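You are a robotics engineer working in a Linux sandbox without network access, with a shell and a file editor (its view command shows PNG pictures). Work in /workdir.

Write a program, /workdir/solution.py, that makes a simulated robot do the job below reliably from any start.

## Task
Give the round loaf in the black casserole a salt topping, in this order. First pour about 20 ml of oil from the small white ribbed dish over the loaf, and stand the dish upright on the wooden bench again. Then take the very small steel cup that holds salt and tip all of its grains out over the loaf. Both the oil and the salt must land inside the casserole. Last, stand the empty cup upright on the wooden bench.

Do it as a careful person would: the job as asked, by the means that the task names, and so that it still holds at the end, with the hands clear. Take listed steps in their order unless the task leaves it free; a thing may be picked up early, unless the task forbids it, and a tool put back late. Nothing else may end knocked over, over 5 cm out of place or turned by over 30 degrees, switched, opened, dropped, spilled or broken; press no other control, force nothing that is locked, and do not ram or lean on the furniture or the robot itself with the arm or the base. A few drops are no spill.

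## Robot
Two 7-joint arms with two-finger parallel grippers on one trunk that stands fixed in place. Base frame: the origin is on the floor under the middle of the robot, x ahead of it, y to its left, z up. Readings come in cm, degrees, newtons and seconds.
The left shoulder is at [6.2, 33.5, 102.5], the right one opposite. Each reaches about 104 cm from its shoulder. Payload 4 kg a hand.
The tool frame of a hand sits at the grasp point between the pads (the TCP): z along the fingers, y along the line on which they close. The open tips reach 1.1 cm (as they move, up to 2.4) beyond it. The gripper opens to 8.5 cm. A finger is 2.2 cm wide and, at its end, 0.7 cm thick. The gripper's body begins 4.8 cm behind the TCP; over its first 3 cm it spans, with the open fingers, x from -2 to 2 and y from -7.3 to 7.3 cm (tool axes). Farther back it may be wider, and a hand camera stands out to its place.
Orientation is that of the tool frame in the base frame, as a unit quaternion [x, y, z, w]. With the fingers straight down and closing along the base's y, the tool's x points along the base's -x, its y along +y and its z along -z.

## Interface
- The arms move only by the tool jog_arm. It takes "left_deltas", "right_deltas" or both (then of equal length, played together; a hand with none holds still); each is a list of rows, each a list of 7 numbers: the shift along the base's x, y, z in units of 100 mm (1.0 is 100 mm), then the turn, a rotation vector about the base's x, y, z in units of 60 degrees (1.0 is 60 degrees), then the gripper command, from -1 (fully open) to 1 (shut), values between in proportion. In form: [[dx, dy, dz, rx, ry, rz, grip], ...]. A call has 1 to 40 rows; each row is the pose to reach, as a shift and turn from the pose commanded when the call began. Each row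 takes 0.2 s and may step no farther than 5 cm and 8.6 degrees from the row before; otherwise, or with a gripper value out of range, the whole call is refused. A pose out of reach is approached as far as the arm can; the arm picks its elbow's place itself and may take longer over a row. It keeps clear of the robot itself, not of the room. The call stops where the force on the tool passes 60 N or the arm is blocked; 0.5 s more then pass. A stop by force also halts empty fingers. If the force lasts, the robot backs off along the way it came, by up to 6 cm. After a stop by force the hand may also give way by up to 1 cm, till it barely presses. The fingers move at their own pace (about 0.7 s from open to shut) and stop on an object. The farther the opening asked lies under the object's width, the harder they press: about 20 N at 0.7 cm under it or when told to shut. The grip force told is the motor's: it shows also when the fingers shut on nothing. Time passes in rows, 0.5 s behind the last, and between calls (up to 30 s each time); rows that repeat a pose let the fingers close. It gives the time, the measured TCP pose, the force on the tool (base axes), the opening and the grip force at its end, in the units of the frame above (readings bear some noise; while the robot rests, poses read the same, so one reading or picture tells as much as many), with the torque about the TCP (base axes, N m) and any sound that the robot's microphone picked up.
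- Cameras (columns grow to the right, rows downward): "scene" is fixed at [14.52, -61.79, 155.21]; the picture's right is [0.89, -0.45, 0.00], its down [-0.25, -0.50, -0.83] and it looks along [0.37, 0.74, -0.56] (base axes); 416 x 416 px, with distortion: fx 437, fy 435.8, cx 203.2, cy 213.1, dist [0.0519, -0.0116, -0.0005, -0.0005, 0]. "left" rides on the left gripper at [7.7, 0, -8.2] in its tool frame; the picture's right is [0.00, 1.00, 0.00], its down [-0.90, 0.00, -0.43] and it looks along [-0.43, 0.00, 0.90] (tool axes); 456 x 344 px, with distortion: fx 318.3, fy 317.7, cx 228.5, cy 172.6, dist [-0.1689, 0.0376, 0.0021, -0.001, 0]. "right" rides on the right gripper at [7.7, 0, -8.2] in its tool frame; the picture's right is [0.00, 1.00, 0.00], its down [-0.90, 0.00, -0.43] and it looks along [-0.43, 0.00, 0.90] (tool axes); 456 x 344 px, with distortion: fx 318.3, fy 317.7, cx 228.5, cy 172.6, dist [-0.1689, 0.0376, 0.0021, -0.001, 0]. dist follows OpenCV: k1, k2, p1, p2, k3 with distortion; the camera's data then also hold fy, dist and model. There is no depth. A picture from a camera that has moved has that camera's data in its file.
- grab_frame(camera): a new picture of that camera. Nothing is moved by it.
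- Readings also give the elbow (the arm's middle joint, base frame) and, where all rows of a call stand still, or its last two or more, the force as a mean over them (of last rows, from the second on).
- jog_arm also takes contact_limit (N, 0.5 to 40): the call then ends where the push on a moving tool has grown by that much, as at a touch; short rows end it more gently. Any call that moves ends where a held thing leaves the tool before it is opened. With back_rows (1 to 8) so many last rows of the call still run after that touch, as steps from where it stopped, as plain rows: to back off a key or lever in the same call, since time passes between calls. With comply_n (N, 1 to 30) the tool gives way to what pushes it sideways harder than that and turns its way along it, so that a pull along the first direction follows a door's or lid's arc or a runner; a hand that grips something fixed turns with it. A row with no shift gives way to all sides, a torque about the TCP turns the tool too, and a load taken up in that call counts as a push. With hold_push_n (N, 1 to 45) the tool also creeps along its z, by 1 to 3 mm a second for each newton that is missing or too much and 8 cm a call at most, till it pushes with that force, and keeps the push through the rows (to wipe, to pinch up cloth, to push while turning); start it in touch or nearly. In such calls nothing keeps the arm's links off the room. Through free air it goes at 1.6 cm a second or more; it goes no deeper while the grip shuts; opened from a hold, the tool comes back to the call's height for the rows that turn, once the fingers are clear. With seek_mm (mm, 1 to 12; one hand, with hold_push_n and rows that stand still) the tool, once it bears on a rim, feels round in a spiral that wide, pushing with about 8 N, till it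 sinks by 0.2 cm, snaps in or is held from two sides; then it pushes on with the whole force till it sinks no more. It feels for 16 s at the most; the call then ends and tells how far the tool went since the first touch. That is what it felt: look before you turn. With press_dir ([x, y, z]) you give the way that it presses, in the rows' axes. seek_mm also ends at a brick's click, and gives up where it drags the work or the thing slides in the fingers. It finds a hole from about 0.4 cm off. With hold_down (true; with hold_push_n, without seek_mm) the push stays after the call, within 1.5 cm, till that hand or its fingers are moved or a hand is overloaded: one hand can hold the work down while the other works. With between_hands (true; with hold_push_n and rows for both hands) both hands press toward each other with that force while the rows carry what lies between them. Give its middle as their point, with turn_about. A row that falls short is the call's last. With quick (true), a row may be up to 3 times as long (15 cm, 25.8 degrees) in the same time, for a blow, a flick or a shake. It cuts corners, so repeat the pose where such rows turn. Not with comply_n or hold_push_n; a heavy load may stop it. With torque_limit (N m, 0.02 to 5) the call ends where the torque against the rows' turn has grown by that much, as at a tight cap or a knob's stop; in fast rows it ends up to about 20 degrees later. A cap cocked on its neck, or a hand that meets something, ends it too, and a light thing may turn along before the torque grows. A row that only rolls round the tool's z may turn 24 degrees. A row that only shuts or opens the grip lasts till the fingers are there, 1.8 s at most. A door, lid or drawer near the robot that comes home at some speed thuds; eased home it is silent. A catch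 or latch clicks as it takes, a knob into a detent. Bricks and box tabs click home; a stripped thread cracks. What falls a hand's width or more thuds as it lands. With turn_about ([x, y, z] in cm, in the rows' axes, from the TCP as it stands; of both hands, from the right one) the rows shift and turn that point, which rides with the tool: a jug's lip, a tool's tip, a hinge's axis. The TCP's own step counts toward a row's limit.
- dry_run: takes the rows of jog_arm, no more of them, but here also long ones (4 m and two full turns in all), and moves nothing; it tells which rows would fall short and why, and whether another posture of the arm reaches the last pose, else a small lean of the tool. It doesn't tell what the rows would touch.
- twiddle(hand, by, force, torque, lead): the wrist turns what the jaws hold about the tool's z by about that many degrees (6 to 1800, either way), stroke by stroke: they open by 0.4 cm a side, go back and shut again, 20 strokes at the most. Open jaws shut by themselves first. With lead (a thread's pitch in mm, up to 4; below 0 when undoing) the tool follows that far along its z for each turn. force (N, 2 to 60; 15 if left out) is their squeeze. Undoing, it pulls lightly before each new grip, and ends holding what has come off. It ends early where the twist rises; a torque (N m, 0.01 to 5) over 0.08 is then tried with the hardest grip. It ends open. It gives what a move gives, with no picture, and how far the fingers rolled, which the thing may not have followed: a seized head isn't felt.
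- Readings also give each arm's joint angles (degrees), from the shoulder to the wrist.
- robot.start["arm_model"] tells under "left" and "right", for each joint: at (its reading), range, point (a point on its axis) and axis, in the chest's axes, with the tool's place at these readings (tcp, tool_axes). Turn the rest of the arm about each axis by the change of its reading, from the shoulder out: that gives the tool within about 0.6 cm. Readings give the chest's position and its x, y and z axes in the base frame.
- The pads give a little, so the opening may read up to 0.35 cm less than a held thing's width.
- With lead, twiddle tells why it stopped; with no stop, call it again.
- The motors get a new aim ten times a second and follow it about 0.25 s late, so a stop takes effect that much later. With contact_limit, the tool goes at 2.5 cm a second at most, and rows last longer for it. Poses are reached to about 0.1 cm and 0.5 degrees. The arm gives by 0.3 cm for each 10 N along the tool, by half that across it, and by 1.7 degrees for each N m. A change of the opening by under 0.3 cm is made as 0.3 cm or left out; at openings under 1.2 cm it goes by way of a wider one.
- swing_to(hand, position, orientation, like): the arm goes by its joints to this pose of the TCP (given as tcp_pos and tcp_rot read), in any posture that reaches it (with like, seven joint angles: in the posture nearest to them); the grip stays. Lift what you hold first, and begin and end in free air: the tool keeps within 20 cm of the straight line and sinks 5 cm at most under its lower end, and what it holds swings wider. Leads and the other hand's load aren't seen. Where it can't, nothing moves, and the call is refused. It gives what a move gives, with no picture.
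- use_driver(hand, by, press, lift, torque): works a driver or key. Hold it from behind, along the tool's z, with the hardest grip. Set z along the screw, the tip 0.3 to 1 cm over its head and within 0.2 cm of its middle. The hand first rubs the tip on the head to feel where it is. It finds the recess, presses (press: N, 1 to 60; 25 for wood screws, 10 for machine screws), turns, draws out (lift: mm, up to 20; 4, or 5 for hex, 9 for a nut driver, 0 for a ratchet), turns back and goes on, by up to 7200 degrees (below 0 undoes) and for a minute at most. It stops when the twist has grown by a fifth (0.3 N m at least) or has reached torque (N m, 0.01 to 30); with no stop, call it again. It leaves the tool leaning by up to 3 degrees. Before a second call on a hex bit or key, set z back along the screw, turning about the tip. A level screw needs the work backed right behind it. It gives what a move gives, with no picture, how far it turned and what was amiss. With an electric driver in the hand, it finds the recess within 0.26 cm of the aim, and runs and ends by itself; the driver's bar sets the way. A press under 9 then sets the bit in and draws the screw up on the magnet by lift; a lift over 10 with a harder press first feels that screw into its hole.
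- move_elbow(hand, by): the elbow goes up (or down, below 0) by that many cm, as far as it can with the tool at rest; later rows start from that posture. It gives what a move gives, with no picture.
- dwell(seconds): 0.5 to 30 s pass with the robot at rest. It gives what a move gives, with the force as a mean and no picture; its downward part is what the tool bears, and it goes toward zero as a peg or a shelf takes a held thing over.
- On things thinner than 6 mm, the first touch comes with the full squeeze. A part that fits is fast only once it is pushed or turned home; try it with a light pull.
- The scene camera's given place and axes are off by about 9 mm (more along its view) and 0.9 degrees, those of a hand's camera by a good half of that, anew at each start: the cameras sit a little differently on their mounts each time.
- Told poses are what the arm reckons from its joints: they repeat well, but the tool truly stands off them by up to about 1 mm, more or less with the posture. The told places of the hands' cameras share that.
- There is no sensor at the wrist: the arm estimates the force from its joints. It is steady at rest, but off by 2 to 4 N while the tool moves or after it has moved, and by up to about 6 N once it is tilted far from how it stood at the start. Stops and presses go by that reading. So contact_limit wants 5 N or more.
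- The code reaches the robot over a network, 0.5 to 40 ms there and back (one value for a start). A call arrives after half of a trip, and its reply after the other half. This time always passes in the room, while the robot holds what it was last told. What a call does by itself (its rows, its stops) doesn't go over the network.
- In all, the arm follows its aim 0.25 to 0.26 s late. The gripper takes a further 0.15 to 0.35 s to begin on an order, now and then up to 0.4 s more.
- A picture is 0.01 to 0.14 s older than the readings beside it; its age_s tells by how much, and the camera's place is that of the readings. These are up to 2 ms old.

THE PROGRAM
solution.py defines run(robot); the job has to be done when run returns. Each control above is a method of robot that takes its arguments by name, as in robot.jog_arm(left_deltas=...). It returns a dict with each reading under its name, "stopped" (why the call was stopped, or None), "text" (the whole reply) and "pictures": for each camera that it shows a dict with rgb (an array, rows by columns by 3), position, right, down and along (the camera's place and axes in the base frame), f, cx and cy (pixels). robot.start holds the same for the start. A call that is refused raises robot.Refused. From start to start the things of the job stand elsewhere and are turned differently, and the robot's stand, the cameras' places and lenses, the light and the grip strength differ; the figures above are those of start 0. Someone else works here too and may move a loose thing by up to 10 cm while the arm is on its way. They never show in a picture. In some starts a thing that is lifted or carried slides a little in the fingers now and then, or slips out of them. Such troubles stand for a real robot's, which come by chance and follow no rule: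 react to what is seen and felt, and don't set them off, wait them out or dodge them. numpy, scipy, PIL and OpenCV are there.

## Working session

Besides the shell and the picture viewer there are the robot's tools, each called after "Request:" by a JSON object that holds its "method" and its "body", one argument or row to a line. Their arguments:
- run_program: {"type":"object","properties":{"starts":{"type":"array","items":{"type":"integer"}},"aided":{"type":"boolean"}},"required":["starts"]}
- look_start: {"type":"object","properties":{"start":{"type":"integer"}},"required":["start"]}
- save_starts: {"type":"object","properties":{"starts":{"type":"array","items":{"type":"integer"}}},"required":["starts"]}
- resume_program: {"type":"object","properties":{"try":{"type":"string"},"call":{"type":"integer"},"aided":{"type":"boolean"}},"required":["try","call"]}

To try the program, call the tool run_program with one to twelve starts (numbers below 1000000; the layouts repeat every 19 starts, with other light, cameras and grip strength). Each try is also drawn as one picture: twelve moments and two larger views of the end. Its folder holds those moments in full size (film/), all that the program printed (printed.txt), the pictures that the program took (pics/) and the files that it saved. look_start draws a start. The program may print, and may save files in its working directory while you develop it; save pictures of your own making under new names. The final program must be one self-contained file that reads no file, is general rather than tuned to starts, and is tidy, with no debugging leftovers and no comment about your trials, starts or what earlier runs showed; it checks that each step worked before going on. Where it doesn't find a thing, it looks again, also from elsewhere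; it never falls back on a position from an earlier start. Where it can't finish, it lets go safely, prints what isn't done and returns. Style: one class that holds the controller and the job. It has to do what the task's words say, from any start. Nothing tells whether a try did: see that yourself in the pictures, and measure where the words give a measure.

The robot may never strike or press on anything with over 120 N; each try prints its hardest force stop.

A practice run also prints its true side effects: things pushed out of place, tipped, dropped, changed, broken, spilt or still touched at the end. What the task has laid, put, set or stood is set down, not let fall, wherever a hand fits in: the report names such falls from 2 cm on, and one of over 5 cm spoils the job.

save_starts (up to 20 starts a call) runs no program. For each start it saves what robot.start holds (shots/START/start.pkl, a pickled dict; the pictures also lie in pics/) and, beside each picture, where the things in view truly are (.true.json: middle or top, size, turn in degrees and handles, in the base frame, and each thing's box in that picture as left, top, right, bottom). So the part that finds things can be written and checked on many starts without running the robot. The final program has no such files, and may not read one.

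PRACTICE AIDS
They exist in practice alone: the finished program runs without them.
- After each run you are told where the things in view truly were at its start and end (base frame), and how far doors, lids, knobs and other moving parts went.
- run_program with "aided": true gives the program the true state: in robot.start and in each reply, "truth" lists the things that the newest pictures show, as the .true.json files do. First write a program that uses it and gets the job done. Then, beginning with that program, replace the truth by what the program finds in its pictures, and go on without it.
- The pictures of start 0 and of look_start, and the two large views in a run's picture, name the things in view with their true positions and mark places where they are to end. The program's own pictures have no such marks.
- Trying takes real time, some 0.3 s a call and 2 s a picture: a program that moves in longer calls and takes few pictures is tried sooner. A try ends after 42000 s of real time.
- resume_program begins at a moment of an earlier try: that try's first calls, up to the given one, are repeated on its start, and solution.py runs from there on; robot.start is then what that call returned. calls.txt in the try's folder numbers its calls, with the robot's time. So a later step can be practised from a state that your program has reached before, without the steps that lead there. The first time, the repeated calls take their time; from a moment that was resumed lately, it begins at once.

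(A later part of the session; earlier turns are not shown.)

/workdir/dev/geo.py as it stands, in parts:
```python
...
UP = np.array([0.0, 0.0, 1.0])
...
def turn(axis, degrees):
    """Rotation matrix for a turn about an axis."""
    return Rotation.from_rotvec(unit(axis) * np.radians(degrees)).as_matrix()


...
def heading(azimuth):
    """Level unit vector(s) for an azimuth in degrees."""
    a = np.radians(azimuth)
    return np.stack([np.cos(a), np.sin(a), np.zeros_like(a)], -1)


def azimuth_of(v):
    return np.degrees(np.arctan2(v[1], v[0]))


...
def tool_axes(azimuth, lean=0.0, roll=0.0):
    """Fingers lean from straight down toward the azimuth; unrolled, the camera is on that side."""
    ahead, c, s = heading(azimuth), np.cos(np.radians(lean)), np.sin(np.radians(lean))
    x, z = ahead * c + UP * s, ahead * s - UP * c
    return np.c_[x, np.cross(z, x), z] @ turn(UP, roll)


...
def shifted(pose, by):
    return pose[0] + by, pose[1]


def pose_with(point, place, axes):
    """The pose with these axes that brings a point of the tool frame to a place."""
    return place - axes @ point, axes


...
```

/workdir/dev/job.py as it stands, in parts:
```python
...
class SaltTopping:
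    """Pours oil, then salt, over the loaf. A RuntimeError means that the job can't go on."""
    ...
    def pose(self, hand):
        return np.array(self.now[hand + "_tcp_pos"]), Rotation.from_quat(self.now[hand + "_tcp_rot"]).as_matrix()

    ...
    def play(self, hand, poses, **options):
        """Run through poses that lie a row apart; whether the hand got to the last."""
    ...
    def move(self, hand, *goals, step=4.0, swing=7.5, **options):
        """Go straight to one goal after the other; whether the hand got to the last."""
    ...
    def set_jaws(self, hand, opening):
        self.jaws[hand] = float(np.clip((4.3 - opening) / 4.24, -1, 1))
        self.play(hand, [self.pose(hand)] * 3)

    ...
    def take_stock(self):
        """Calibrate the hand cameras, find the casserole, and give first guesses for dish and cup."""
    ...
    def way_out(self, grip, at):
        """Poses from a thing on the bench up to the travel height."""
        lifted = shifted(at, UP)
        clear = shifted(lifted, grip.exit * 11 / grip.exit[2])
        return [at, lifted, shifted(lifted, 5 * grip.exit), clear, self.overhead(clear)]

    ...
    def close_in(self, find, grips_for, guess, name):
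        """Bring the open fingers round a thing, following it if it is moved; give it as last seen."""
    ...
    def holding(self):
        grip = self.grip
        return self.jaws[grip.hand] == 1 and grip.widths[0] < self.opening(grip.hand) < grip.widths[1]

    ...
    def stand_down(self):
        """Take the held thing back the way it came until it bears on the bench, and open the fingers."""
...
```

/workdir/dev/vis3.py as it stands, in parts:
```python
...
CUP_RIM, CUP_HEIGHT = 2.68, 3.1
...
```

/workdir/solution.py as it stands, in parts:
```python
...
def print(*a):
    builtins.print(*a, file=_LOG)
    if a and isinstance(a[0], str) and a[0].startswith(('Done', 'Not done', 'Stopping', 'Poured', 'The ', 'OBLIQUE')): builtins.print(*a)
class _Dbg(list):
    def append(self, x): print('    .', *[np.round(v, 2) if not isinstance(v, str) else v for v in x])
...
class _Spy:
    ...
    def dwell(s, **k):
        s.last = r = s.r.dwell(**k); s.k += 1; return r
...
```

```bash
cd /workdir && cat dev/e5.py | head -24; for r in 006_start0 008_start0; do echo == $r; grep -vE "^(left|right) err" runs/$r/printed.txt | cut -c1-170 | head -16; done; grep -E "STOP|left the" runs/00[2-8]*/printed.txt | cut -c1-200 | head; sed -n '/GRIP the salt cup/,$p' runs/012_start22/log.txt | grep -E "TRUE" | sed -e 's/ J \[[^]]*\]//' -e 's/| est mid \[[^]]*\]/est/' | cut -c1-130 | head -6;  sed -n '/GRIP the salt cup/,$p' runs/012_start23/log.txt | grep -E "TRUE" | sed -e 's/ J \[[^]]*\]//' -e 's/| est mid \[[^]]*\]/est/' | cut -c1-130 | tail -22
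```

```text
def run(robot):
    b=B(robot); N='steel measuring cup'
    find=lambda n:[np.array(t['centre']) for t in robot.start['truth'] if t['name']==n][0]
    cup=find(N)+[0,0,1.6]; pot=find('casserole')
    b.go('right',[33,-30,123])
    b.go('left',[38,24,120],frame(270,0)); b.go('left',aim(cup,frame(0,25),32),frame(0,25),hold=1); b.shot('left','top')
    ok=[]
    for al in (55,45,35,25):
        line=''
        for az in (-40,-20,0,20,40,60):
            R=frame(az,al); g=cup-[0,0,.4]; azp=-20; o=np.r_[pot[:2],108]
            seq=[(g+[0,0,18],R),(g-R[:,2]*6+[0,0,2],R),(g,R),(g+[0,0,17],R),(o,frame(azp,al))]+[(o,frame(azp,al,r)) for r in(45,90,135,170)]+[(o,frame(azp,135-al,170))]
            r=robot.dry_run(left_deltas=rows_of(b,'left',seq)); f=r.get('left hand would fall short')
            line+=f' | {az}: '+(f[:48] if f else 'ok')
            if not f: ok.append((al,az))
        print(al,line)
    print(r['text'])
    al,az=(45,20) if (45,20) in ok else ok[0]
    R=frame(az,al); g=cup-[0,0,.4]
    b.go('left',g+[0,0,18],R); b.go('left',g-R[:,2]*6+[0,0,2],R,grip=-.65,hold=1); b.shot('left','c0')
    b.go('left',g,R,step=1,contact_limit=8,hold=1); b.shot('left','c1')
    b.go('left',grip=1,hold=1); print(b.last['left_grip_force'],tr(b.shot('left','c2'),N))
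    b.go('left',g+[0,0,17],R,step=2); print(tr(b.shot('left','c3'),N))
    o=np.r_[pot[:2],107]; b.go('left',o,frame(azp,al),step=2); b.shot('left','c4')
== 006_start0
55  | -40: row 9, 10 (row 9: joint 1 at its end (1 is at th | -20: row 2, 3, 4 (row 2: joint 4 at its end (1 is at  | 0: row 2, 3, 4, 10 (row 2: joint 4 at its end (1 is 
45  | -40: ok | -20: ok | 0: ok | 20: ok | 40: ok | 60: ok
35  | -40: ok | -20: ok | 0: ok | 20: ok | 40: ok | 60: ok
25  | -40: ok | -20: ok | 0: ok | 20: ok | 40: ok | 60: ok
every row is in reach
20.1 {'centre': [49.9, 26.2, 88.5], 'yaw': -107.0, 'tilt': 0, 'foot_top_z': [87.0, 90.1]}
STOP stopped in row 6 (left hand): the held thing left the tool; the commanded pose is now the measured one
{'centre': [51.0, 27.6, 88.5], 'yaw': -107.0, 'tilt': 0, 'foot_top_z': [87.0, 90.1]}
{'centre': [51.0, 27.6, 88.5], 'yaw': -107.0, 'tilt': 0, 'foot_top_z': [87.0, 90.1]}
{'centre': [51.0, 27.6, 88.5], 'yaw': -107.0, 'tilt': 0, 'foot_top_z': [87.0, 90.1]}
{'centre': [51.0, 27.6, 88.5], 'yaw': -107.0, 'tilt': 0, 'foot_top_z': [87.0, 90.1]}
{'centre': [51.0, 27.6, 88.5], 'yaw': -107.0, 'tilt': 0, 'foot_top_z': [87.0, 90.1]}
{'centre': [51.0, 27.6, 88.5], 'yaw': -107.0, 'tilt': 0, 'foot_top_z': [87.0, 90.1]}
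{'centre': [51.0, 27.6, 88.5], 'yaw': -107.0, 'tilt': 0, 'foot_top_z': [87.0, 90.1]}
{'centre': [51.0, 27.6, 88.5], 'yaw': -107.0, 'tilt': 0, 'foot_top_z': [87.0, 90.1]}
STOP stopped in row 4 (left hand): the force on the tool changed by as much as was asked; the commanded pose now lies on the row's line, as far along as the tool got
== 008_start0
   * 89.7 0 -107.0 [-0.82 -0.    0.89] 16.8 5.25 20.0
   * 108.0 3 -109.0 [-2.06  0.05  2.38] 21.4 5.25 19.5
   * 108.5 3 -149.0 [-2.05 -0.01  2.33] 24.8 5.25 20.3
   * 108.4 74 72.0 [-2.07  0.19  2.3 ] 30.5 5.25 19.9
   * 108.6 84 78.0 [-2.1   0.23  2.25] 32.6 5.25 19.5
   * 108.5 93 84.0 [-2.04  0.16  2.28] 34.8 5.25 20.0
   * 108.5 103 89.0 [-1.99  0.14  2.27] 37.1 5.25 19.1
   * 108.4 113 94.0 [-2.09  0.19  2.25] 39.2 5.25 19.8
   * 108.6 123 97.0 [-2.09  0.21  2.24] 41.5 5.25 20.4
   * 108.5 7 -149.0 [-2.05  0.08  2.27] 49.6 5.25 19.6
STOP stopped in row 3 (left hand): the force on the tool changed by as much as was asked; the commanded pose now lies on the row's line, as far along as the tool got
runs/002_start0/printed.txt:STOP stopped in row 2 (left hand): the force on the tool passed its limit at 72 N (the readings are from after the stop); the commanded pose is now the measured one
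runs/005_start0/printed.txt:STOP stopped in row 4 (right hand): the force on the tool changed by as much as was asked; the commanded pose now lies on the row's line, as far along as the tool got
runs/005_start0/printed.txt:STOP stopped in row 3 (right hand): the force on the tool changed by as much as was asked; the commanded pose now lies on the row's line, as far along as the tool got
runs/005_start0/printed.txt:STOP stopped in row 4 (right hand): the force on the tool changed by as much as was asked; the commanded pose now lies on the row's line, as far along as the tool got
runs/005_start8/printed.txt:STOP stopped in row 4 (right hand): the force on the tool changed by as much as was asked; the commanded pose now lies on the row's line, as far along as the tool got
runs/006_start0/printed.txt:STOP stopped in row 6 (left hand): the held thing left the tool; the commanded pose is now the measured one
runs/006_start0/printed.txt:STOP stopped in row 4 (left hand): the force on the tool changed by as much as was asked; the commanded pose now lies on the row's line, as far along as the tool got
runs/008_start0/printed.txt:STOP stopped in row 3 (left hand): the force on the tool changed by as much as was asked; the commanded pose now lies on the row's line, as far along as the tool got
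95 t=175.3 l n=3 [41.96, 24.42, 89.47] w 5.25 TRUE mid [-0.69  0.    0.68] tilt 0 est tilt 0.5   
96 t=176.4 l n=3 [41.93, 24.44, 90.36] w 5.25 TRUE mid [-1.28  0.02  1.35] tilt 0 est tilt 0.2   
97 t=178.9 l n=10 [41.97, 24.41, 95.39] w 5.25 TRUE mid [-1.18  0.02  1.34] tilt 0 est tilt 0.1   
99 t=183.5 l n=20 [41.97, 24.36, 90.43] w 5.25 TRUE mid [-1.2  -0.03  1.38] tilt 0 est tilt 0.1   
100 t=184.7 l n=6 [41.98, 24.4, 90.36] w 5.25 TRUE mid [-1.23  0.01  1.39] tilt 0 est tilt 0.1 STOP stopped in row 3 (left hand): 
119 t=213.3 l n=3 [42.06, 24.35, 89.45] w 5.2 TRUE mid [-0.69  0.02  0.66] tilt 0 est tilt 0.2   
114 t=209.6 l n=20 [45.61, 31.15, 90.38] w 5.31 TRUE mid [-0.57 -0.04  0.67] tilt 0 est tilt 0.3   
115 t=211.3 l n=6 [45.62, 31.21, 89.42] w 5.31 TRUE mid [-0.51 -0.08  0.65] tilt 0 est tilt 0.3   
135 t=242.1 l n=3 [45.65, 31.2, 89.41] w 5.31 TRUE mid [-0.53 -0.03  0.75] tilt 0 est tilt 0.0   
136 t=243.2 l n=3 [45.63, 31.15, 90.48] w 5.31 TRUE mid [-0.57 -0.06  0.67] tilt 0 est tilt 0.1   
137 t=245.7 l n=10 [45.66, 31.31, 95.39] w 5.31 TRUE mid [-0.53 -0.03  0.72] tilt 0 est tilt 0.1   
139 t=247.0 l n=4 [45.61, 31.19, 101.42] w 5.31 TRUE mid [-0.83 -0.07  1.03] tilt 1 est tilt 0.3   
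140 t=248.7 l n=6 [45.67, 31.29, 112.97] w 5.31 TRUE mid [-0.77 -0.05  1.01] tilt 1 est tilt 0.3   
142 t=252.1 l n=14 [54.66, 7.75, 113.1] w 5.31 TRUE mid [-0.95 -0.15  1.03] tilt 1 est tilt 0.3   
146 t=253.7 l n=5 [58.06, 6.16, 104.14] w 5.31 TRUE mid [-0.91 -0.15  0.99] tilt 1 est tilt 0.1   
147 t=255.2 l n=5 [58.09, 6.36, 104.11] w 5.31 TRUE mid [-0.96 -0.09  1.  ] tilt 17 est tilt 17.2   
148 t=260.8 l n=25 [58.56, 6.15, 104.2] w 5.28 TRUE mid [-0.94  0.16  0.97] tilt 66 est tilt 66.6   
149 t=268.4 l n=34 [58.31, 6.14, 112.03] w 5.28 TRUE mid [-0.88  0.07  0.92] tilt 145 est tilt 145.3   
150 t=270.3 l n=7 [58.57, 6.07, 106.86] w 5.28 TRUE mid [-1.01  0.14  0.98] tilt 113 est tilt 113.6   
152 t=274.3 l n=10 [58.64, 6.07, 104.09] w 5.25 TRUE mid [-0.87  0.11  0.95] tilt 66 est tilt 67.2   
153 t=279.8 l n=25 [57.93, 6.31, 104.17] w 5.25 TRUE mid [-0.87 -0.17  0.89] tilt 16 est tilt 17.0   
154 t=281.2 l n=4 [58.16, 6.25, 104.24] w 5.25 TRUE mid [-0.93 -0.24  0.96] tilt 4 est tilt 0.3   
156 t=282.7 l n=5 [58.19, 6.26, 112.96] w 5.25 TRUE mid [-0.9  -0.22  0.89] tilt 4 est tilt 0.3   
157 t=286.0 l n=14 [45.6, 31.23, 113.06] w 5.25 TRUE mid [-0.85 -0.13  0.93] tilt 3 est tilt 0.2   
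158 t=287.7 l n=6 [45.67, 31.22, 101.42] w 5.25 TRUE mid [-0.81 -0.11  0.92] tilt 4 est tilt 0.2   
159 t=289.0 l n=4 [45.61, 31.23, 95.39] w 5.18 TRUE mid [-0.79 -0.27  0.89] tilt 8 est tilt 0.3   
160 t=293.5 l n=20 [45.7, 31.23, 90.44] w 5.18 TRUE mid [-0.77 -0.26  0.84] tilt 8 est tilt 0.3   
161 t=295.0 l n=6 [45.62, 31.21, 89.86] w 5.15 TRUE mid [-0.78 -0.29  0.86] tilt 9 est tilt 0.3 STOP stopped in row 5 (left hand):
```

```bash
cd /workdir && cat > dev/e8.py <<'E'

np.set_printoptions(suppress=True, precision=2)
DEBUG=[]
def run(robot):
    j=SaltTopping(robot); h='left'
    def rel(tag=''):
        r=j.now; T={t['name']:t for t in r['truth']}['steel measuring cup']; p,R=j.pose(h)
        print(tag,r['clock'],round(p[2],1),r['left_grip_width'],r['left_grip_force'],(np.array(T['centre'])-p)@R,T['tilt'],(r['stopped'] or '')[:70]); return np.array(T['centre'])
    j.jaws[h]=-0.566
    top=rel()+1.58*UP; p,R=j.pose(h); az=azimuth_of(R[:,2])
    if MODE=='fork':
        g=pose_with(np.array([1.1,0,0.75]),top-0.85*heading(az)-0.35*UP,R); j.move(h,g,step=.3,contact_limit=8)
    else:
        b=BETA; R=turn(heading(az),-17)@tool_axes(az,b); w=np.cross(UP,heading(az)); w=w*np.sign(-R[:,2]@w)
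        c,s=np.cos(np.radians(b)),np.sin(np.radians(b)); v=-1.1*s-2.4*c+2.0; z0=(-1.1*s-v)/c; hm=(-1.1*c+z0*s+1.1*c+2.4*s)/2
        g=pose_with(np.array([hm*c+v*s,0,hm*s-v*c]),top+2.35*w,R)
        j.move(h,shifted(j.pose(h),5*UP)); j.set_jaws(h,2.0); j.move(h,shifted(g,5*UP+1.5*w)); j.move(h,g,step=.5,contact_limit=8)
    rel('at'); j.set_jaws(h,0); rel('shut')
    j.move(h,shifted(g,9*UP),step=.8); rel()
    for k in range(1,7):
        j.play(h,[shifted(g,(9+.7*k)*UP)]); rel()
    j.move(h,shifted(g,22*UP),step=2); rel(); j.now=robot.dwell(seconds=30); rel()
    j.move(h,shifted(g,4*UP),step=2); j.move(h,g,step=.4,contact_limit=8); rel(); j.set_jaws(h,6.7 if MODE=='fork' else 2.0); j.move(h,shifted(g,9*UP),step=1); rel()
E
(cat dev/geo.py dev/vis1.py dev/vis2.py dev/vis3.py dev/job.py dev/e8.py; echo "MODE='fork'") > solution.py
```

```text
(no output)
```

Request:
{"method": "resume_program", "body": {
  "try": "012_start32",
  "call": 225,
  "aided": true
}}

```text
start 32: the program ran to its end; ended at 436 s after 15 calls; force stops 0; side effects: none; picture: runs/015_start32/film.png
truly, at the start (base frame, cm): oil dish middle [60.3, -7.9, 89.3], turned -53.0 degrees; casserole middle [57.0, 12.0, 92.6], turned 0.0 degrees; steel measuring cup middle [49.6, 32.5, 88.5], turned 57.0 degrees; jar lid middle [50.4, 47.0, 102.7], turned -90.0 degrees; sourdough loaf middle [56.9, 12.0, 91.0]; process poster board middle [79.7, 5.6, 123.0], turned -90.0 degrees
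truly, at the end (base frame, cm): oil dish middle [60.3, -8.2, 89.3], turned -55.0 degrees; casserole middle [57.0, 12.0, 92.6], turned 0.0 degrees; steel measuring cup middle [54.2, 33.2, 88.5], turned 28.0 degrees; jar lid middle [50.4, 47.0, 102.7], turned -90.0 degrees; wide starter jar middle [50.4, 47.0, 95.2], turned -90.0 degrees; cream mug middle [61.0, 45.4, 102.5], turned 100.0 degrees; small ribbed bowl lid middle [63.6, 41.9, 96.9], turned -90.0 degrees; small ribbed bowl middle [63.6, 41.9, 92.2], turned -90.0 degrees; sourdough loaf middle [56.9, 12.0, 91.0]; small sieve middle [50.7, -66.6, 106.5], turned -149.0 degrees; salt jar lid middle [56.7, -42.0, 94.7], turned -90.0 degrees; salt jar middle [56.7, -42.0, 91.1], turned -90.0 degrees; flour tub lid middle [57.6, -69.2, 104.7], turned -95.0 degrees
 377.7 89.4 6.64 0.1 [-0.69 -0.11  0.58] 0 
at 380.5 89.6 6.64 0.1 [0.88 0.04 2.22] 0 
shut 382.6 89.5 0.0 24.6 [ 2.81 -0.01  3.92] 0 
 386.4 98.5 0.0 25.1 [-3.02 -0.1  10.73] 0 
 387.3 99.3 0.0 24.9 [-3.57 -0.08 11.3 ] 0 
 388.1 99.9 0.0 25.2 [-4.01 -0.03 11.8 ] 0 
 388.8 100.7 0.0 25.1 [-4.49 -0.04 12.34] 0 
 389.5 101.3 0.0 24.5 [-4.98 -0.05 12.8 ] 0 
 390.4 102.1 0.0 25.1 [-5.38  0.   13.46] 0 
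 391.1 102.7 0.0 24.9 [-5.92 -0.12 13.79] 0 
 393.1 111.5 0.0 24.7 [-11.65   0.04  20.49] 0 
 423.6 111.5 0.0 24.8 [-11.63   0.04  20.47] 0 
 430.7 89.6 0.0 24.9 [ 4.37 -0.06  5.37] 0 
 435.8 98.6 6.68 0.2 [-1.74 -0.1  12.05] 0
```

```bash
cd /workdir && (cat dev/geo.py dev/vis1.py dev/vis2.py dev/vis3.py dev/job.py dev/e8.py; echo "MODE='pinch'; BETA=25") > solution.py
```

```text
(no output)
```

Request:
{"method": "resume_program", "body": {
  "try": "012_start32",
  "call": 225,
  "aided": true
}}

```text
start 32: the program ran to its end; ended at 440 s after 18 calls; force stops 0; side effects: none; picture: runs/016_start32/film.png
truly, at the start (base frame, cm): oil dish middle [60.3, -7.9, 89.3], turned -53.0 degrees; casserole middle [57.0, 12.0, 92.6], turned 0.0 degrees; steel measuring cup middle [49.6, 32.5, 88.5], turned 57.0 degrees; jar lid middle [50.4, 47.0, 102.7], turned -90.0 degrees; sourdough loaf middle [56.9, 12.0, 91.0]; process poster board middle [79.7, 5.6, 123.0], turned -90.0 degrees
truly, at the end (base frame, cm): oil dish middle [60.3, -8.2, 89.3], turned -55.0 degrees; casserole middle [57.0, 12.0, 92.6], turned 0.0 degrees; steel measuring cup middle [49.8, 32.3, 88.5], turned 59.0 degrees; jar lid middle [50.4, 47.0, 102.7], turned -90.0 degrees; wide starter jar middle [50.4, 47.0, 95.2], turned -90.0 degrees; cream mug middle [61.0, 45.4, 102.5], turned 100.0 degrees; small ribbed bowl lid middle [63.6, 41.9, 96.9], turned -90.0 degrees; small ribbed bowl middle [63.6, 41.9, 92.2], turned -90.0 degrees; sourdough loaf middle [56.9, 12.0, 91.0]; small sieve middle [50.7, -66.6, 106.5], turned -149.0 degrees; salt jar lid middle [56.7, -42.0, 94.7], turned -90.0 degrees; salt jar middle [56.7, -42.0, 91.1], turned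 -90.0 degrees; flour tub lid middle [57.6, -69.2, 104.7], turned -95.0 degrees
 377.7 89.4 6.64 0.1 [-0.69 -0.11  0.58] 0 
at 386.4 90.7 1.88 0.2 [-0.65  1.8   2.81] 0 
shut 388.0 90.7 0.68 30.1 [-0.52  1.85  2.76] 2 
 391.7 99.7 0.68 30.2 [-0.59  1.86  2.72] 2 
 392.5 100.4 0.68 30.3 [-0.64  1.89  2.76] 3 
 393.2 101.1 0.68 30.4 [-0.64  1.89  2.78] 3 
 393.9 101.8 0.68 30.6 [-0.61  1.9   2.79] 2 
 394.7 102.5 0.68 29.6 [-0.62  1.86  2.76] 3 
 395.4 103.2 0.68 30.6 [-0.6   1.87  2.8 ] 3 
 396.2 103.8 0.68 30.7 [-0.57  1.83  2.77] 3 
 398.1 112.8 0.68 30.4 [-0.66  1.91  2.73] 3 
 428.7 112.8 0.68 30.0 [-0.65  1.91  2.71] 3 
 435.2 90.7 0.68 30.5 [-0.53  1.83  2.72] 3 
 439.9 99.7 2.0 0.0 [-4.23 -0.82 10.67] 0
```

```bash
cd /workdir && cat > dev/e9.py <<'E'

np.set_printoptions(suppress=True, precision=2)
DEBUG=[]
def pinch_grips(hand, cup):
    grips=[]; b=BETA
    c,s=np.cos(np.radians(b)),np.sin(np.radians(b)); v=-1.1*s-2.4*c+DEEP; z0=(-1.1*s-v)/c; hm=(z0*s+2.4*s)/2
    for az,side in product(range(-60,91,10),(1,-1)):
        L=tool_axes(az,b); R=turn(heading(az),-17*side)@L
        assert R[:,2]@L[:,1]*side>0
        grips.append(SimpleNamespace(axes=R,top=np.array([hm*c+v*s,0,hm*s-v*c])+2.35*side*L[:,1]@R,lean=b,exit=UP,opening=2.4,widths=(0.2,1.3),radius=CUP_RIM,pace=.9,side=side,awkward=abs(az-15)/200))
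    return grips
def run(robot):
    j=SaltTopping(robot); h='left'
    def rel():
        r=j.now; T={t['name']:t for t in r['truth']}.get('steel measuring cup'); p,R=j.pose(h)
        return ((np.array(T['centre'])-p)@R,T['tilt'],np.array(T['centre'])) if T else (np.zeros(3),-1,np.zeros(3))
    dish,cup=j.take_stock()
    j.close_in(find_cup, pinch_grips if MODE=='pinch' else j.cup_grips, cup, 'cup'); g=j.grip; out=[]
    for n in range(8):
        j.set_jaws(h,0); m0=rel()[0]; ok=j.holding(); fmin=99
        for pose,step in [(g.way[1],.8),(g.way[2],.8),(g.way[3],3),(g.way[4],3),(shifted(g.way[4],[0,-15,0]),2),(g.way[4],2),(g.way[3],3),(g.way[2],3)]:
            if ok: j.move(h,pose,step=step); ok=j.holding(); fmin=min(fmin,j.now['left_grip_force'])
        m,t,_=rel()
        if not ok: out.append(f'DROP at {j.pose(h)[0][2]-g.way[0][0][2]:.0f} tilt {t}')
        else: out.append(f'{np.linalg.norm(m-m0):.1f}/{t}'+('!' if fmin<10 else ''))
        if not ok:
            j.set_jaws(h,g.opening); j.move(h,g.way[3])
            if t>20: break
        else: j.stand_down()
        m,t,c=rel(); g.way=j.way_out(g,pose_with(g.top,c+1.58*UP,g.axes)); j.move(h,g.way[2]); j.move(h,g.way[0],step=.8,contact_limit=8)
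    print('RESULT',round(g.room,1),j.now['left_grip_force'],out)
E
(cat dev/geo.py dev/vis1.py dev/vis2.py dev/vis3.py dev/job.py dev/e9.py; echo "MODE='rim'") > solution.py
```

```text
(no output)
```

Request:
{"method": "run_program", "body": {
  "starts": [0,20,22,23,28,32],
  "aided": true
}}

```text
start 0: the program ran to its end; ended at 232 s after 114 calls; force stops 0; side effects: none; picture: runs/017_start0/film.png
truly, at the start (base frame, cm): oil dish middle [51.4, -25.1, 89.3], turned -65.0 degrees; casserole middle [57.0, 2.0, 92.6], turned 0.0 degrees; steel measuring cup middle [49.9, 26.3, 88.5], turned -107.0 degrees; jar lid middle [50.4, 37.0, 102.7], turned -90.0 degrees; cream mug middle [61.0, 35.4, 102.5], turned 100.0 degrees; wide starter jar middle [50.4, 37.0, 95.2], turned -90.0 degrees; sourdough loaf middle [56.9, 2.0, 91.0]; small ribbed bowl lid middle [63.6, 31.9, 96.9], turned -90.0 degrees
truly, at the end (base frame, cm): oil dish middle [51.4, -25.1, 89.3], turned -65.0 degrees; casserole middle [57.0, 2.0, 92.6], turned 0.0 degrees; timber bench top [63.0, -60.0, 87.0], turned -90.0 degrees; steel measuring cup middle [50.7, 27.8, 88.5], turned -98.0 degrees; wide starter jar middle [50.4, 37.0, 95.2], turned -90.0 degrees; small ribbed bowl middle [63.6, 31.9, 92.2], turned -90.0 degrees; small ribbed bowl lid middle [63.6, 31.9, 96.9], turned -90.0 degrees; jar lid middle [50.4, 37.0, 102.7], turned -90.0 degrees; cream mug middle [61.0, 35.4, 102.5], turned 100.0 degrees; sourdough loaf middle [56.9, 2.0, 91.0]; salt jar lid middle [56.7, -52.0, 94.7], turned -90.0 degrees; large flour tub middle [89.0, 37.1, 97.7], turned -96.0 degrees; salt jar middle [56.7, -52.0, 91.1], turned -90.0 degrees; large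 flour tub lid middle [89.0, 37.1, 108.3], turned -96.0 degrees; recipe sign middle [76.6, -37.7, 104.0], turned -90.0 degrees
RESULT 1.5 0.0 ['0.1/1', 'DROP at 6 tilt 0', '0.1/0', '1.0/0', '0.0/0', 'DROP at 12 tilt 0', '0.1/0', '0.1/4']

start 20: the program ran to its end; ended at 253 s after 120 calls; force stops 0; side effects: spilled 5 ml or g; lid cup was dropped, not set down; something was spilt; picture: runs/017_start20/film.png
truly, at the start (base frame, cm): oil dish middle [55.7, -13.8, 89.3], turned -70.0 degrees; casserole middle [52.0, 7.0, 92.6], turned 0.0 degrees; steel measuring cup middle [40.4, 31.0, 88.5], turned 25.0 degrees; jar lid middle [45.4, 42.0, 102.7], turned -90.0 degrees; sourdough loaf middle [51.9, 7.0, 91.0]; cream mug middle [56.0, 40.4, 102.5], turned 100.0 degrees; process poster board middle [74.7, 0.6, 123.0], turned -90.0 degrees; wide starter jar middle [45.4, 42.0, 95.2], turned -90.0 degrees; small ribbed bowl lid middle [58.6, 36.9, 96.9], turned -90.0 degrees; small ribbed bowl middle [58.6, 36.9, 92.2], turned -90.0 degrees
truly, at the end (base frame, cm): oil dish middle [55.7, -13.8, 89.3], turned -70.0 degrees; casserole middle [52.0, 7.0, 92.6], turned 0.0 degrees; timber bench top [58.0, -55.0, 87.0], turned -90.0 degrees; steel measuring cup middle [42.0, 33.2, 88.5], turned 10.0 degrees; wide starter jar middle [45.4, 42.0, 95.2], turned -90.0 degrees; jar lid middle [45.4, 42.0, 102.7], turned -90.0 degrees; small ribbed bowl middle [58.6, 36.9, 92.2], turned -90.0 degrees; small ribbed bowl lid middle [58.6, 36.9, 96.9], turned -90.0 degrees; cream mug middle [56.0, 40.4, 102.5], turned 100.0 degrees; sourdough loaf middle [51.9, 7.0, 91.0]; salt jar lid middle [51.7, -47.0, 94.7], turned -90.0 degrees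; small sieve middle [45.7, -71.6, 106.5], turned -149.0 degrees; salt jar middle [51.7, -47.0, 91.1], turned -90.0 degrees; red box lid middle [57.5, -71.9, 109.5], turned -95.0 degrees; recipe sign middle [71.6, -32.7, 104.0], turned -90.0 degrees; flour tub lid middle [52.6, -74.2, 104.7], turned -95.0 degrees
RESULT 2.7 0.0 ['0.1/2', '0.4/11', '0.0/0', '1.0/0', '1.9/19', '0.1/0', '0.2/1', 'DROP at 12 tilt 0']

start 22: the program ran to its end; ended at 266 s after 126 calls; force stops 0; side effects: none; picture: runs/017_start22/film.png
truly, at the start (base frame, cm): oil dish middle [40.7, -22.7, 89.3], turned 35.0 degrees; casserole middle [52.0, 2.0, 92.6], turned 0.0 degrees; timber bench top [58.0, -60.0, 87.0], turned -90.0 degrees; steel measuring cup middle [41.9, 24.4, 88.5], turned -80.0 degrees; jar lid middle [45.4, 37.0, 102.7], turned -90.0 degrees; cream mug middle [56.0, 35.4, 102.5], turned 100.0 degrees; wide starter jar middle [45.4, 37.0, 95.2], turned -90.0 degrees; sourdough loaf middle [51.9, 2.0, 91.0]; small ribbed bowl lid middle [58.6, 31.9, 96.9], turned -90.0 degrees; process poster board middle [74.7, -4.4, 123.0], turned -90.0 degrees; small ribbed bowl middle [58.6, 31.9, 92.2], turned -90.0 degrees
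truly, at the end (base frame, cm): oil dish middle [40.7, -22.7, 89.3], turned 35.0 degrees; casserole middle [52.0, 2.0, 92.6], turned 0.0 degrees; timber bench top [58.0, -60.0, 87.0], turned -90.0 degrees; steel measuring cup middle [42.1, 24.7, 88.5], turned -81.0 degrees; wide starter jar middle [45.4, 37.0, 95.2], turned -90.0 degrees; small ribbed bowl middle [58.6, 31.9, 92.2], turned -90.0 degrees; jar lid middle [45.4, 37.0, 102.7], turned -90.0 degrees; small ribbed bowl lid middle [58.6, 31.9, 96.9], turned -90.0 degrees; cream mug middle [56.0, 35.4, 102.5], turned 100.0 degrees; sourdough loaf middle [51.9, 2.0, 91.0]; salt jar lid middle [51.7, -52.0, 94.7], turned -90.0 degrees; salt jar middle [51.7, -52.0, 91.1], turned -90.0 degrees; small sieve middle [45.7, -76.6, 106.5], turned -149.0 degrees; recipe sign middle [71.6, -37.7, 104.0], turned -90.0 degrees; red box lid middle [57.5, -76.9, 109.5], turned -95.0 degrees
RESULT 2.6 0.1 ['0.1/3', '1.6/5', '0.2/5', '0.2/4', '0.1/0', '0.9/1', '0.2/7', '0.2/5']

start 23: the program ran to its end; ended at 248 s after 120 calls; force stops 0; side effects: none; picture: runs/017_start23/film.png
truly, at the start (base frame, cm): oil dish middle [53.2, -35.3, 89.3], turned -103.0 degrees; casserole middle [57.0, 7.0, 92.6], turned 0.0 degrees; steel measuring cup middle [45.6, 31.2, 88.5], turned -121.0 degrees; jar lid middle [50.4, 42.0, 102.7], turned -90.0 degrees; cream mug middle [61.0, 40.4, 102.5], turned 100.0 degrees; wide starter jar middle [50.4, 42.0, 95.2], turned -90.0 degrees; sourdough loaf middle [56.9, 7.0, 91.0]; small ribbed bowl lid middle [63.6, 36.9, 96.9], turned -90.0 degrees
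truly, at the end (base frame, cm): oil dish middle [53.2, -35.3, 89.3], turned -103.0 degrees; casserole middle [57.0, 7.0, 92.6], turned 0.0 degrees; timber bench top [63.0, -55.0, 87.0], turned -90.0 degrees; steel measuring cup middle [45.1, 31.1, 88.5], turned -131.0 degrees; wide starter jar middle [50.4, 42.0, 95.2], turned -90.0 degrees; jar lid middle [50.4, 42.0, 102.7], turned -90.0 degrees; small ribbed bowl middle [63.6, 36.9, 92.2], turned -90.0 degrees; small ribbed bowl lid middle [63.6, 36.9, 96.9], turned -90.0 degrees; cream mug middle [61.0, 40.4, 102.5], turned 100.0 degrees; sourdough loaf middle [56.9, 7.0, 91.0]; salt jar lid middle [56.7, -47.0, 94.7], turned -90.0 degrees; small sieve middle [50.7, -71.6, 106.5], turned -149.0 degrees; salt jar middle [56.7, -47.0, 91.1], turned -90.0 degrees; flour tub lid middle [57.6, -74.2, 104.7], turned -95.0 degrees
RESULT 2.6 0.1 ['0.1/1', 'DROP at 5 tilt 0', '0.1/3', '1.0/6', '0.1/0', '0.1/0', '0.1/4', '0.3/7']

start 28: the program ran to its end; ended at 266 s after 125 calls; force stops 0; side effects: none; picture: runs/017_start28/film.png
truly, at the start (base frame, cm): oil dish middle [46.9, -30.5, 89.3], turned -110.0 degrees; casserole middle [57.0, 7.0, 92.6], turned 0.0 degrees; timber bench top [63.0, -55.0, 87.0], turned -90.0 degrees; steel measuring cup middle [46.4, 26.0, 88.5], turned -11.0 degrees; jar lid middle [50.4, 42.0, 102.7], turned -90.0 degrees; cream mug middle [61.0, 40.4, 102.5], turned 100.0 degrees; sourdough loaf middle [56.9, 7.0, 91.0]; wide starter jar middle [50.4, 42.0, 95.2], turned -90.0 degrees; process poster board middle [79.7, 0.6, 123.0], turned -90.0 degrees; small ribbed bowl lid middle [63.6, 36.9, 96.9], turned -90.0 degrees
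truly, at the end (base frame, cm): oil dish middle [46.9, -30.5, 89.3], turned -110.0 degrees; casserole middle [57.0, 7.0, 92.6], turned 0.0 degrees; timber bench top [63.0, -55.0, 87.0], turned -90.0 degrees; steel measuring cup middle [47.5, 26.4, 88.5], turned -15.0 degrees; wide starter jar middle [50.4, 42.0, 95.2], turned -90.0 degrees; small ribbed bowl middle [63.6, 36.9, 92.2], turned -90.0 degrees; small ribbed bowl lid middle [63.6, 36.9, 96.9], turned -90.0 degrees; jar lid middle [50.4, 42.0, 102.7], turned -90.0 degrees; sourdough loaf middle [56.9, 7.0, 91.0]; cream mug middle [61.0, 40.4, 102.5], turned 100.0 degrees; salt jar lid middle [56.7, -47.0, 94.7], turned -90.0 degrees; small sieve middle [50.7, -71.6, 106.5], turned -149.0 degrees; salt jar middle [56.7, -47.0, 91.1], turned -90.0 degrees; red box lid middle [62.5, -71.9, 109.5], turned -95.0 degrees; flour tub lid middle [57.6, -74.2, 104.7], turned -95.0 degrees
RESULT 4.2 0.0 ['0.3/5', '1.3/11', '1.4/11', '0.2/5', '1.0/9', '0.7/1', '0.1/0', '0.4/12']

start 32: the program ran to its end; ended at 299 s after 142 calls; force stops 0; side effects: none; picture: runs/017_start32/film.png
truly, at the start (base frame, cm): oil dish middle [60.3, -7.9, 89.3], turned -53.0 degrees; casserole middle [57.0, 12.0, 92.6], turned 0.0 degrees; steel measuring cup middle [49.6, 32.5, 88.5], turned 57.0 degrees; jar lid middle [50.4, 47.0, 102.7], turned -90.0 degrees; sourdough loaf middle [56.9, 12.0, 91.0]; process poster board middle [79.7, 5.6, 123.0], turned -90.0 degrees
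truly, at the end (base frame, cm): oil dish middle [60.3, -7.9, 89.3], turned -53.0 degrees; casserole middle [57.0, 12.0, 92.6], turned 0.0 degrees; timber bench top [63.0, -50.0, 87.0], turned -90.0 degrees; steel measuring cup middle [49.3, 32.6, 88.5], turned 47.0 degrees; wide starter jar middle [50.4, 47.0, 95.2], turned -90.0 degrees; small ribbed bowl middle [63.6, 41.9, 92.2], turned -90.0 degrees; small ribbed bowl lid middle [63.6, 41.9, 96.9], turned -90.0 degrees; jar lid middle [50.4, 47.0, 102.7], turned -90.0 degrees; cream mug middle [61.0, 45.4, 102.5], turned 100.0 degrees; sourdough loaf middle [56.9, 12.0, 91.0]; small sieve middle [50.7, -66.6, 106.5], turned -149.0 degrees; salt jar lid middle [56.7, -42.0, 94.7], turned -90.0 degrees; salt jar middle [56.7, -42.0, 91.1], turned -90.0 degrees; flour tub lid middle [57.6, -69.2, 104.7], turned -95.0 degrees; small bran box middle [62.6, -66.9, 107.4], turned -95.0 degrees
RESULT 3.0 0.1 ['0.9/2', '0.1/0', '0.1/1', '0.1/1', '0.1/0', '0.0/0', '0.1/0', '0.1/1']
```

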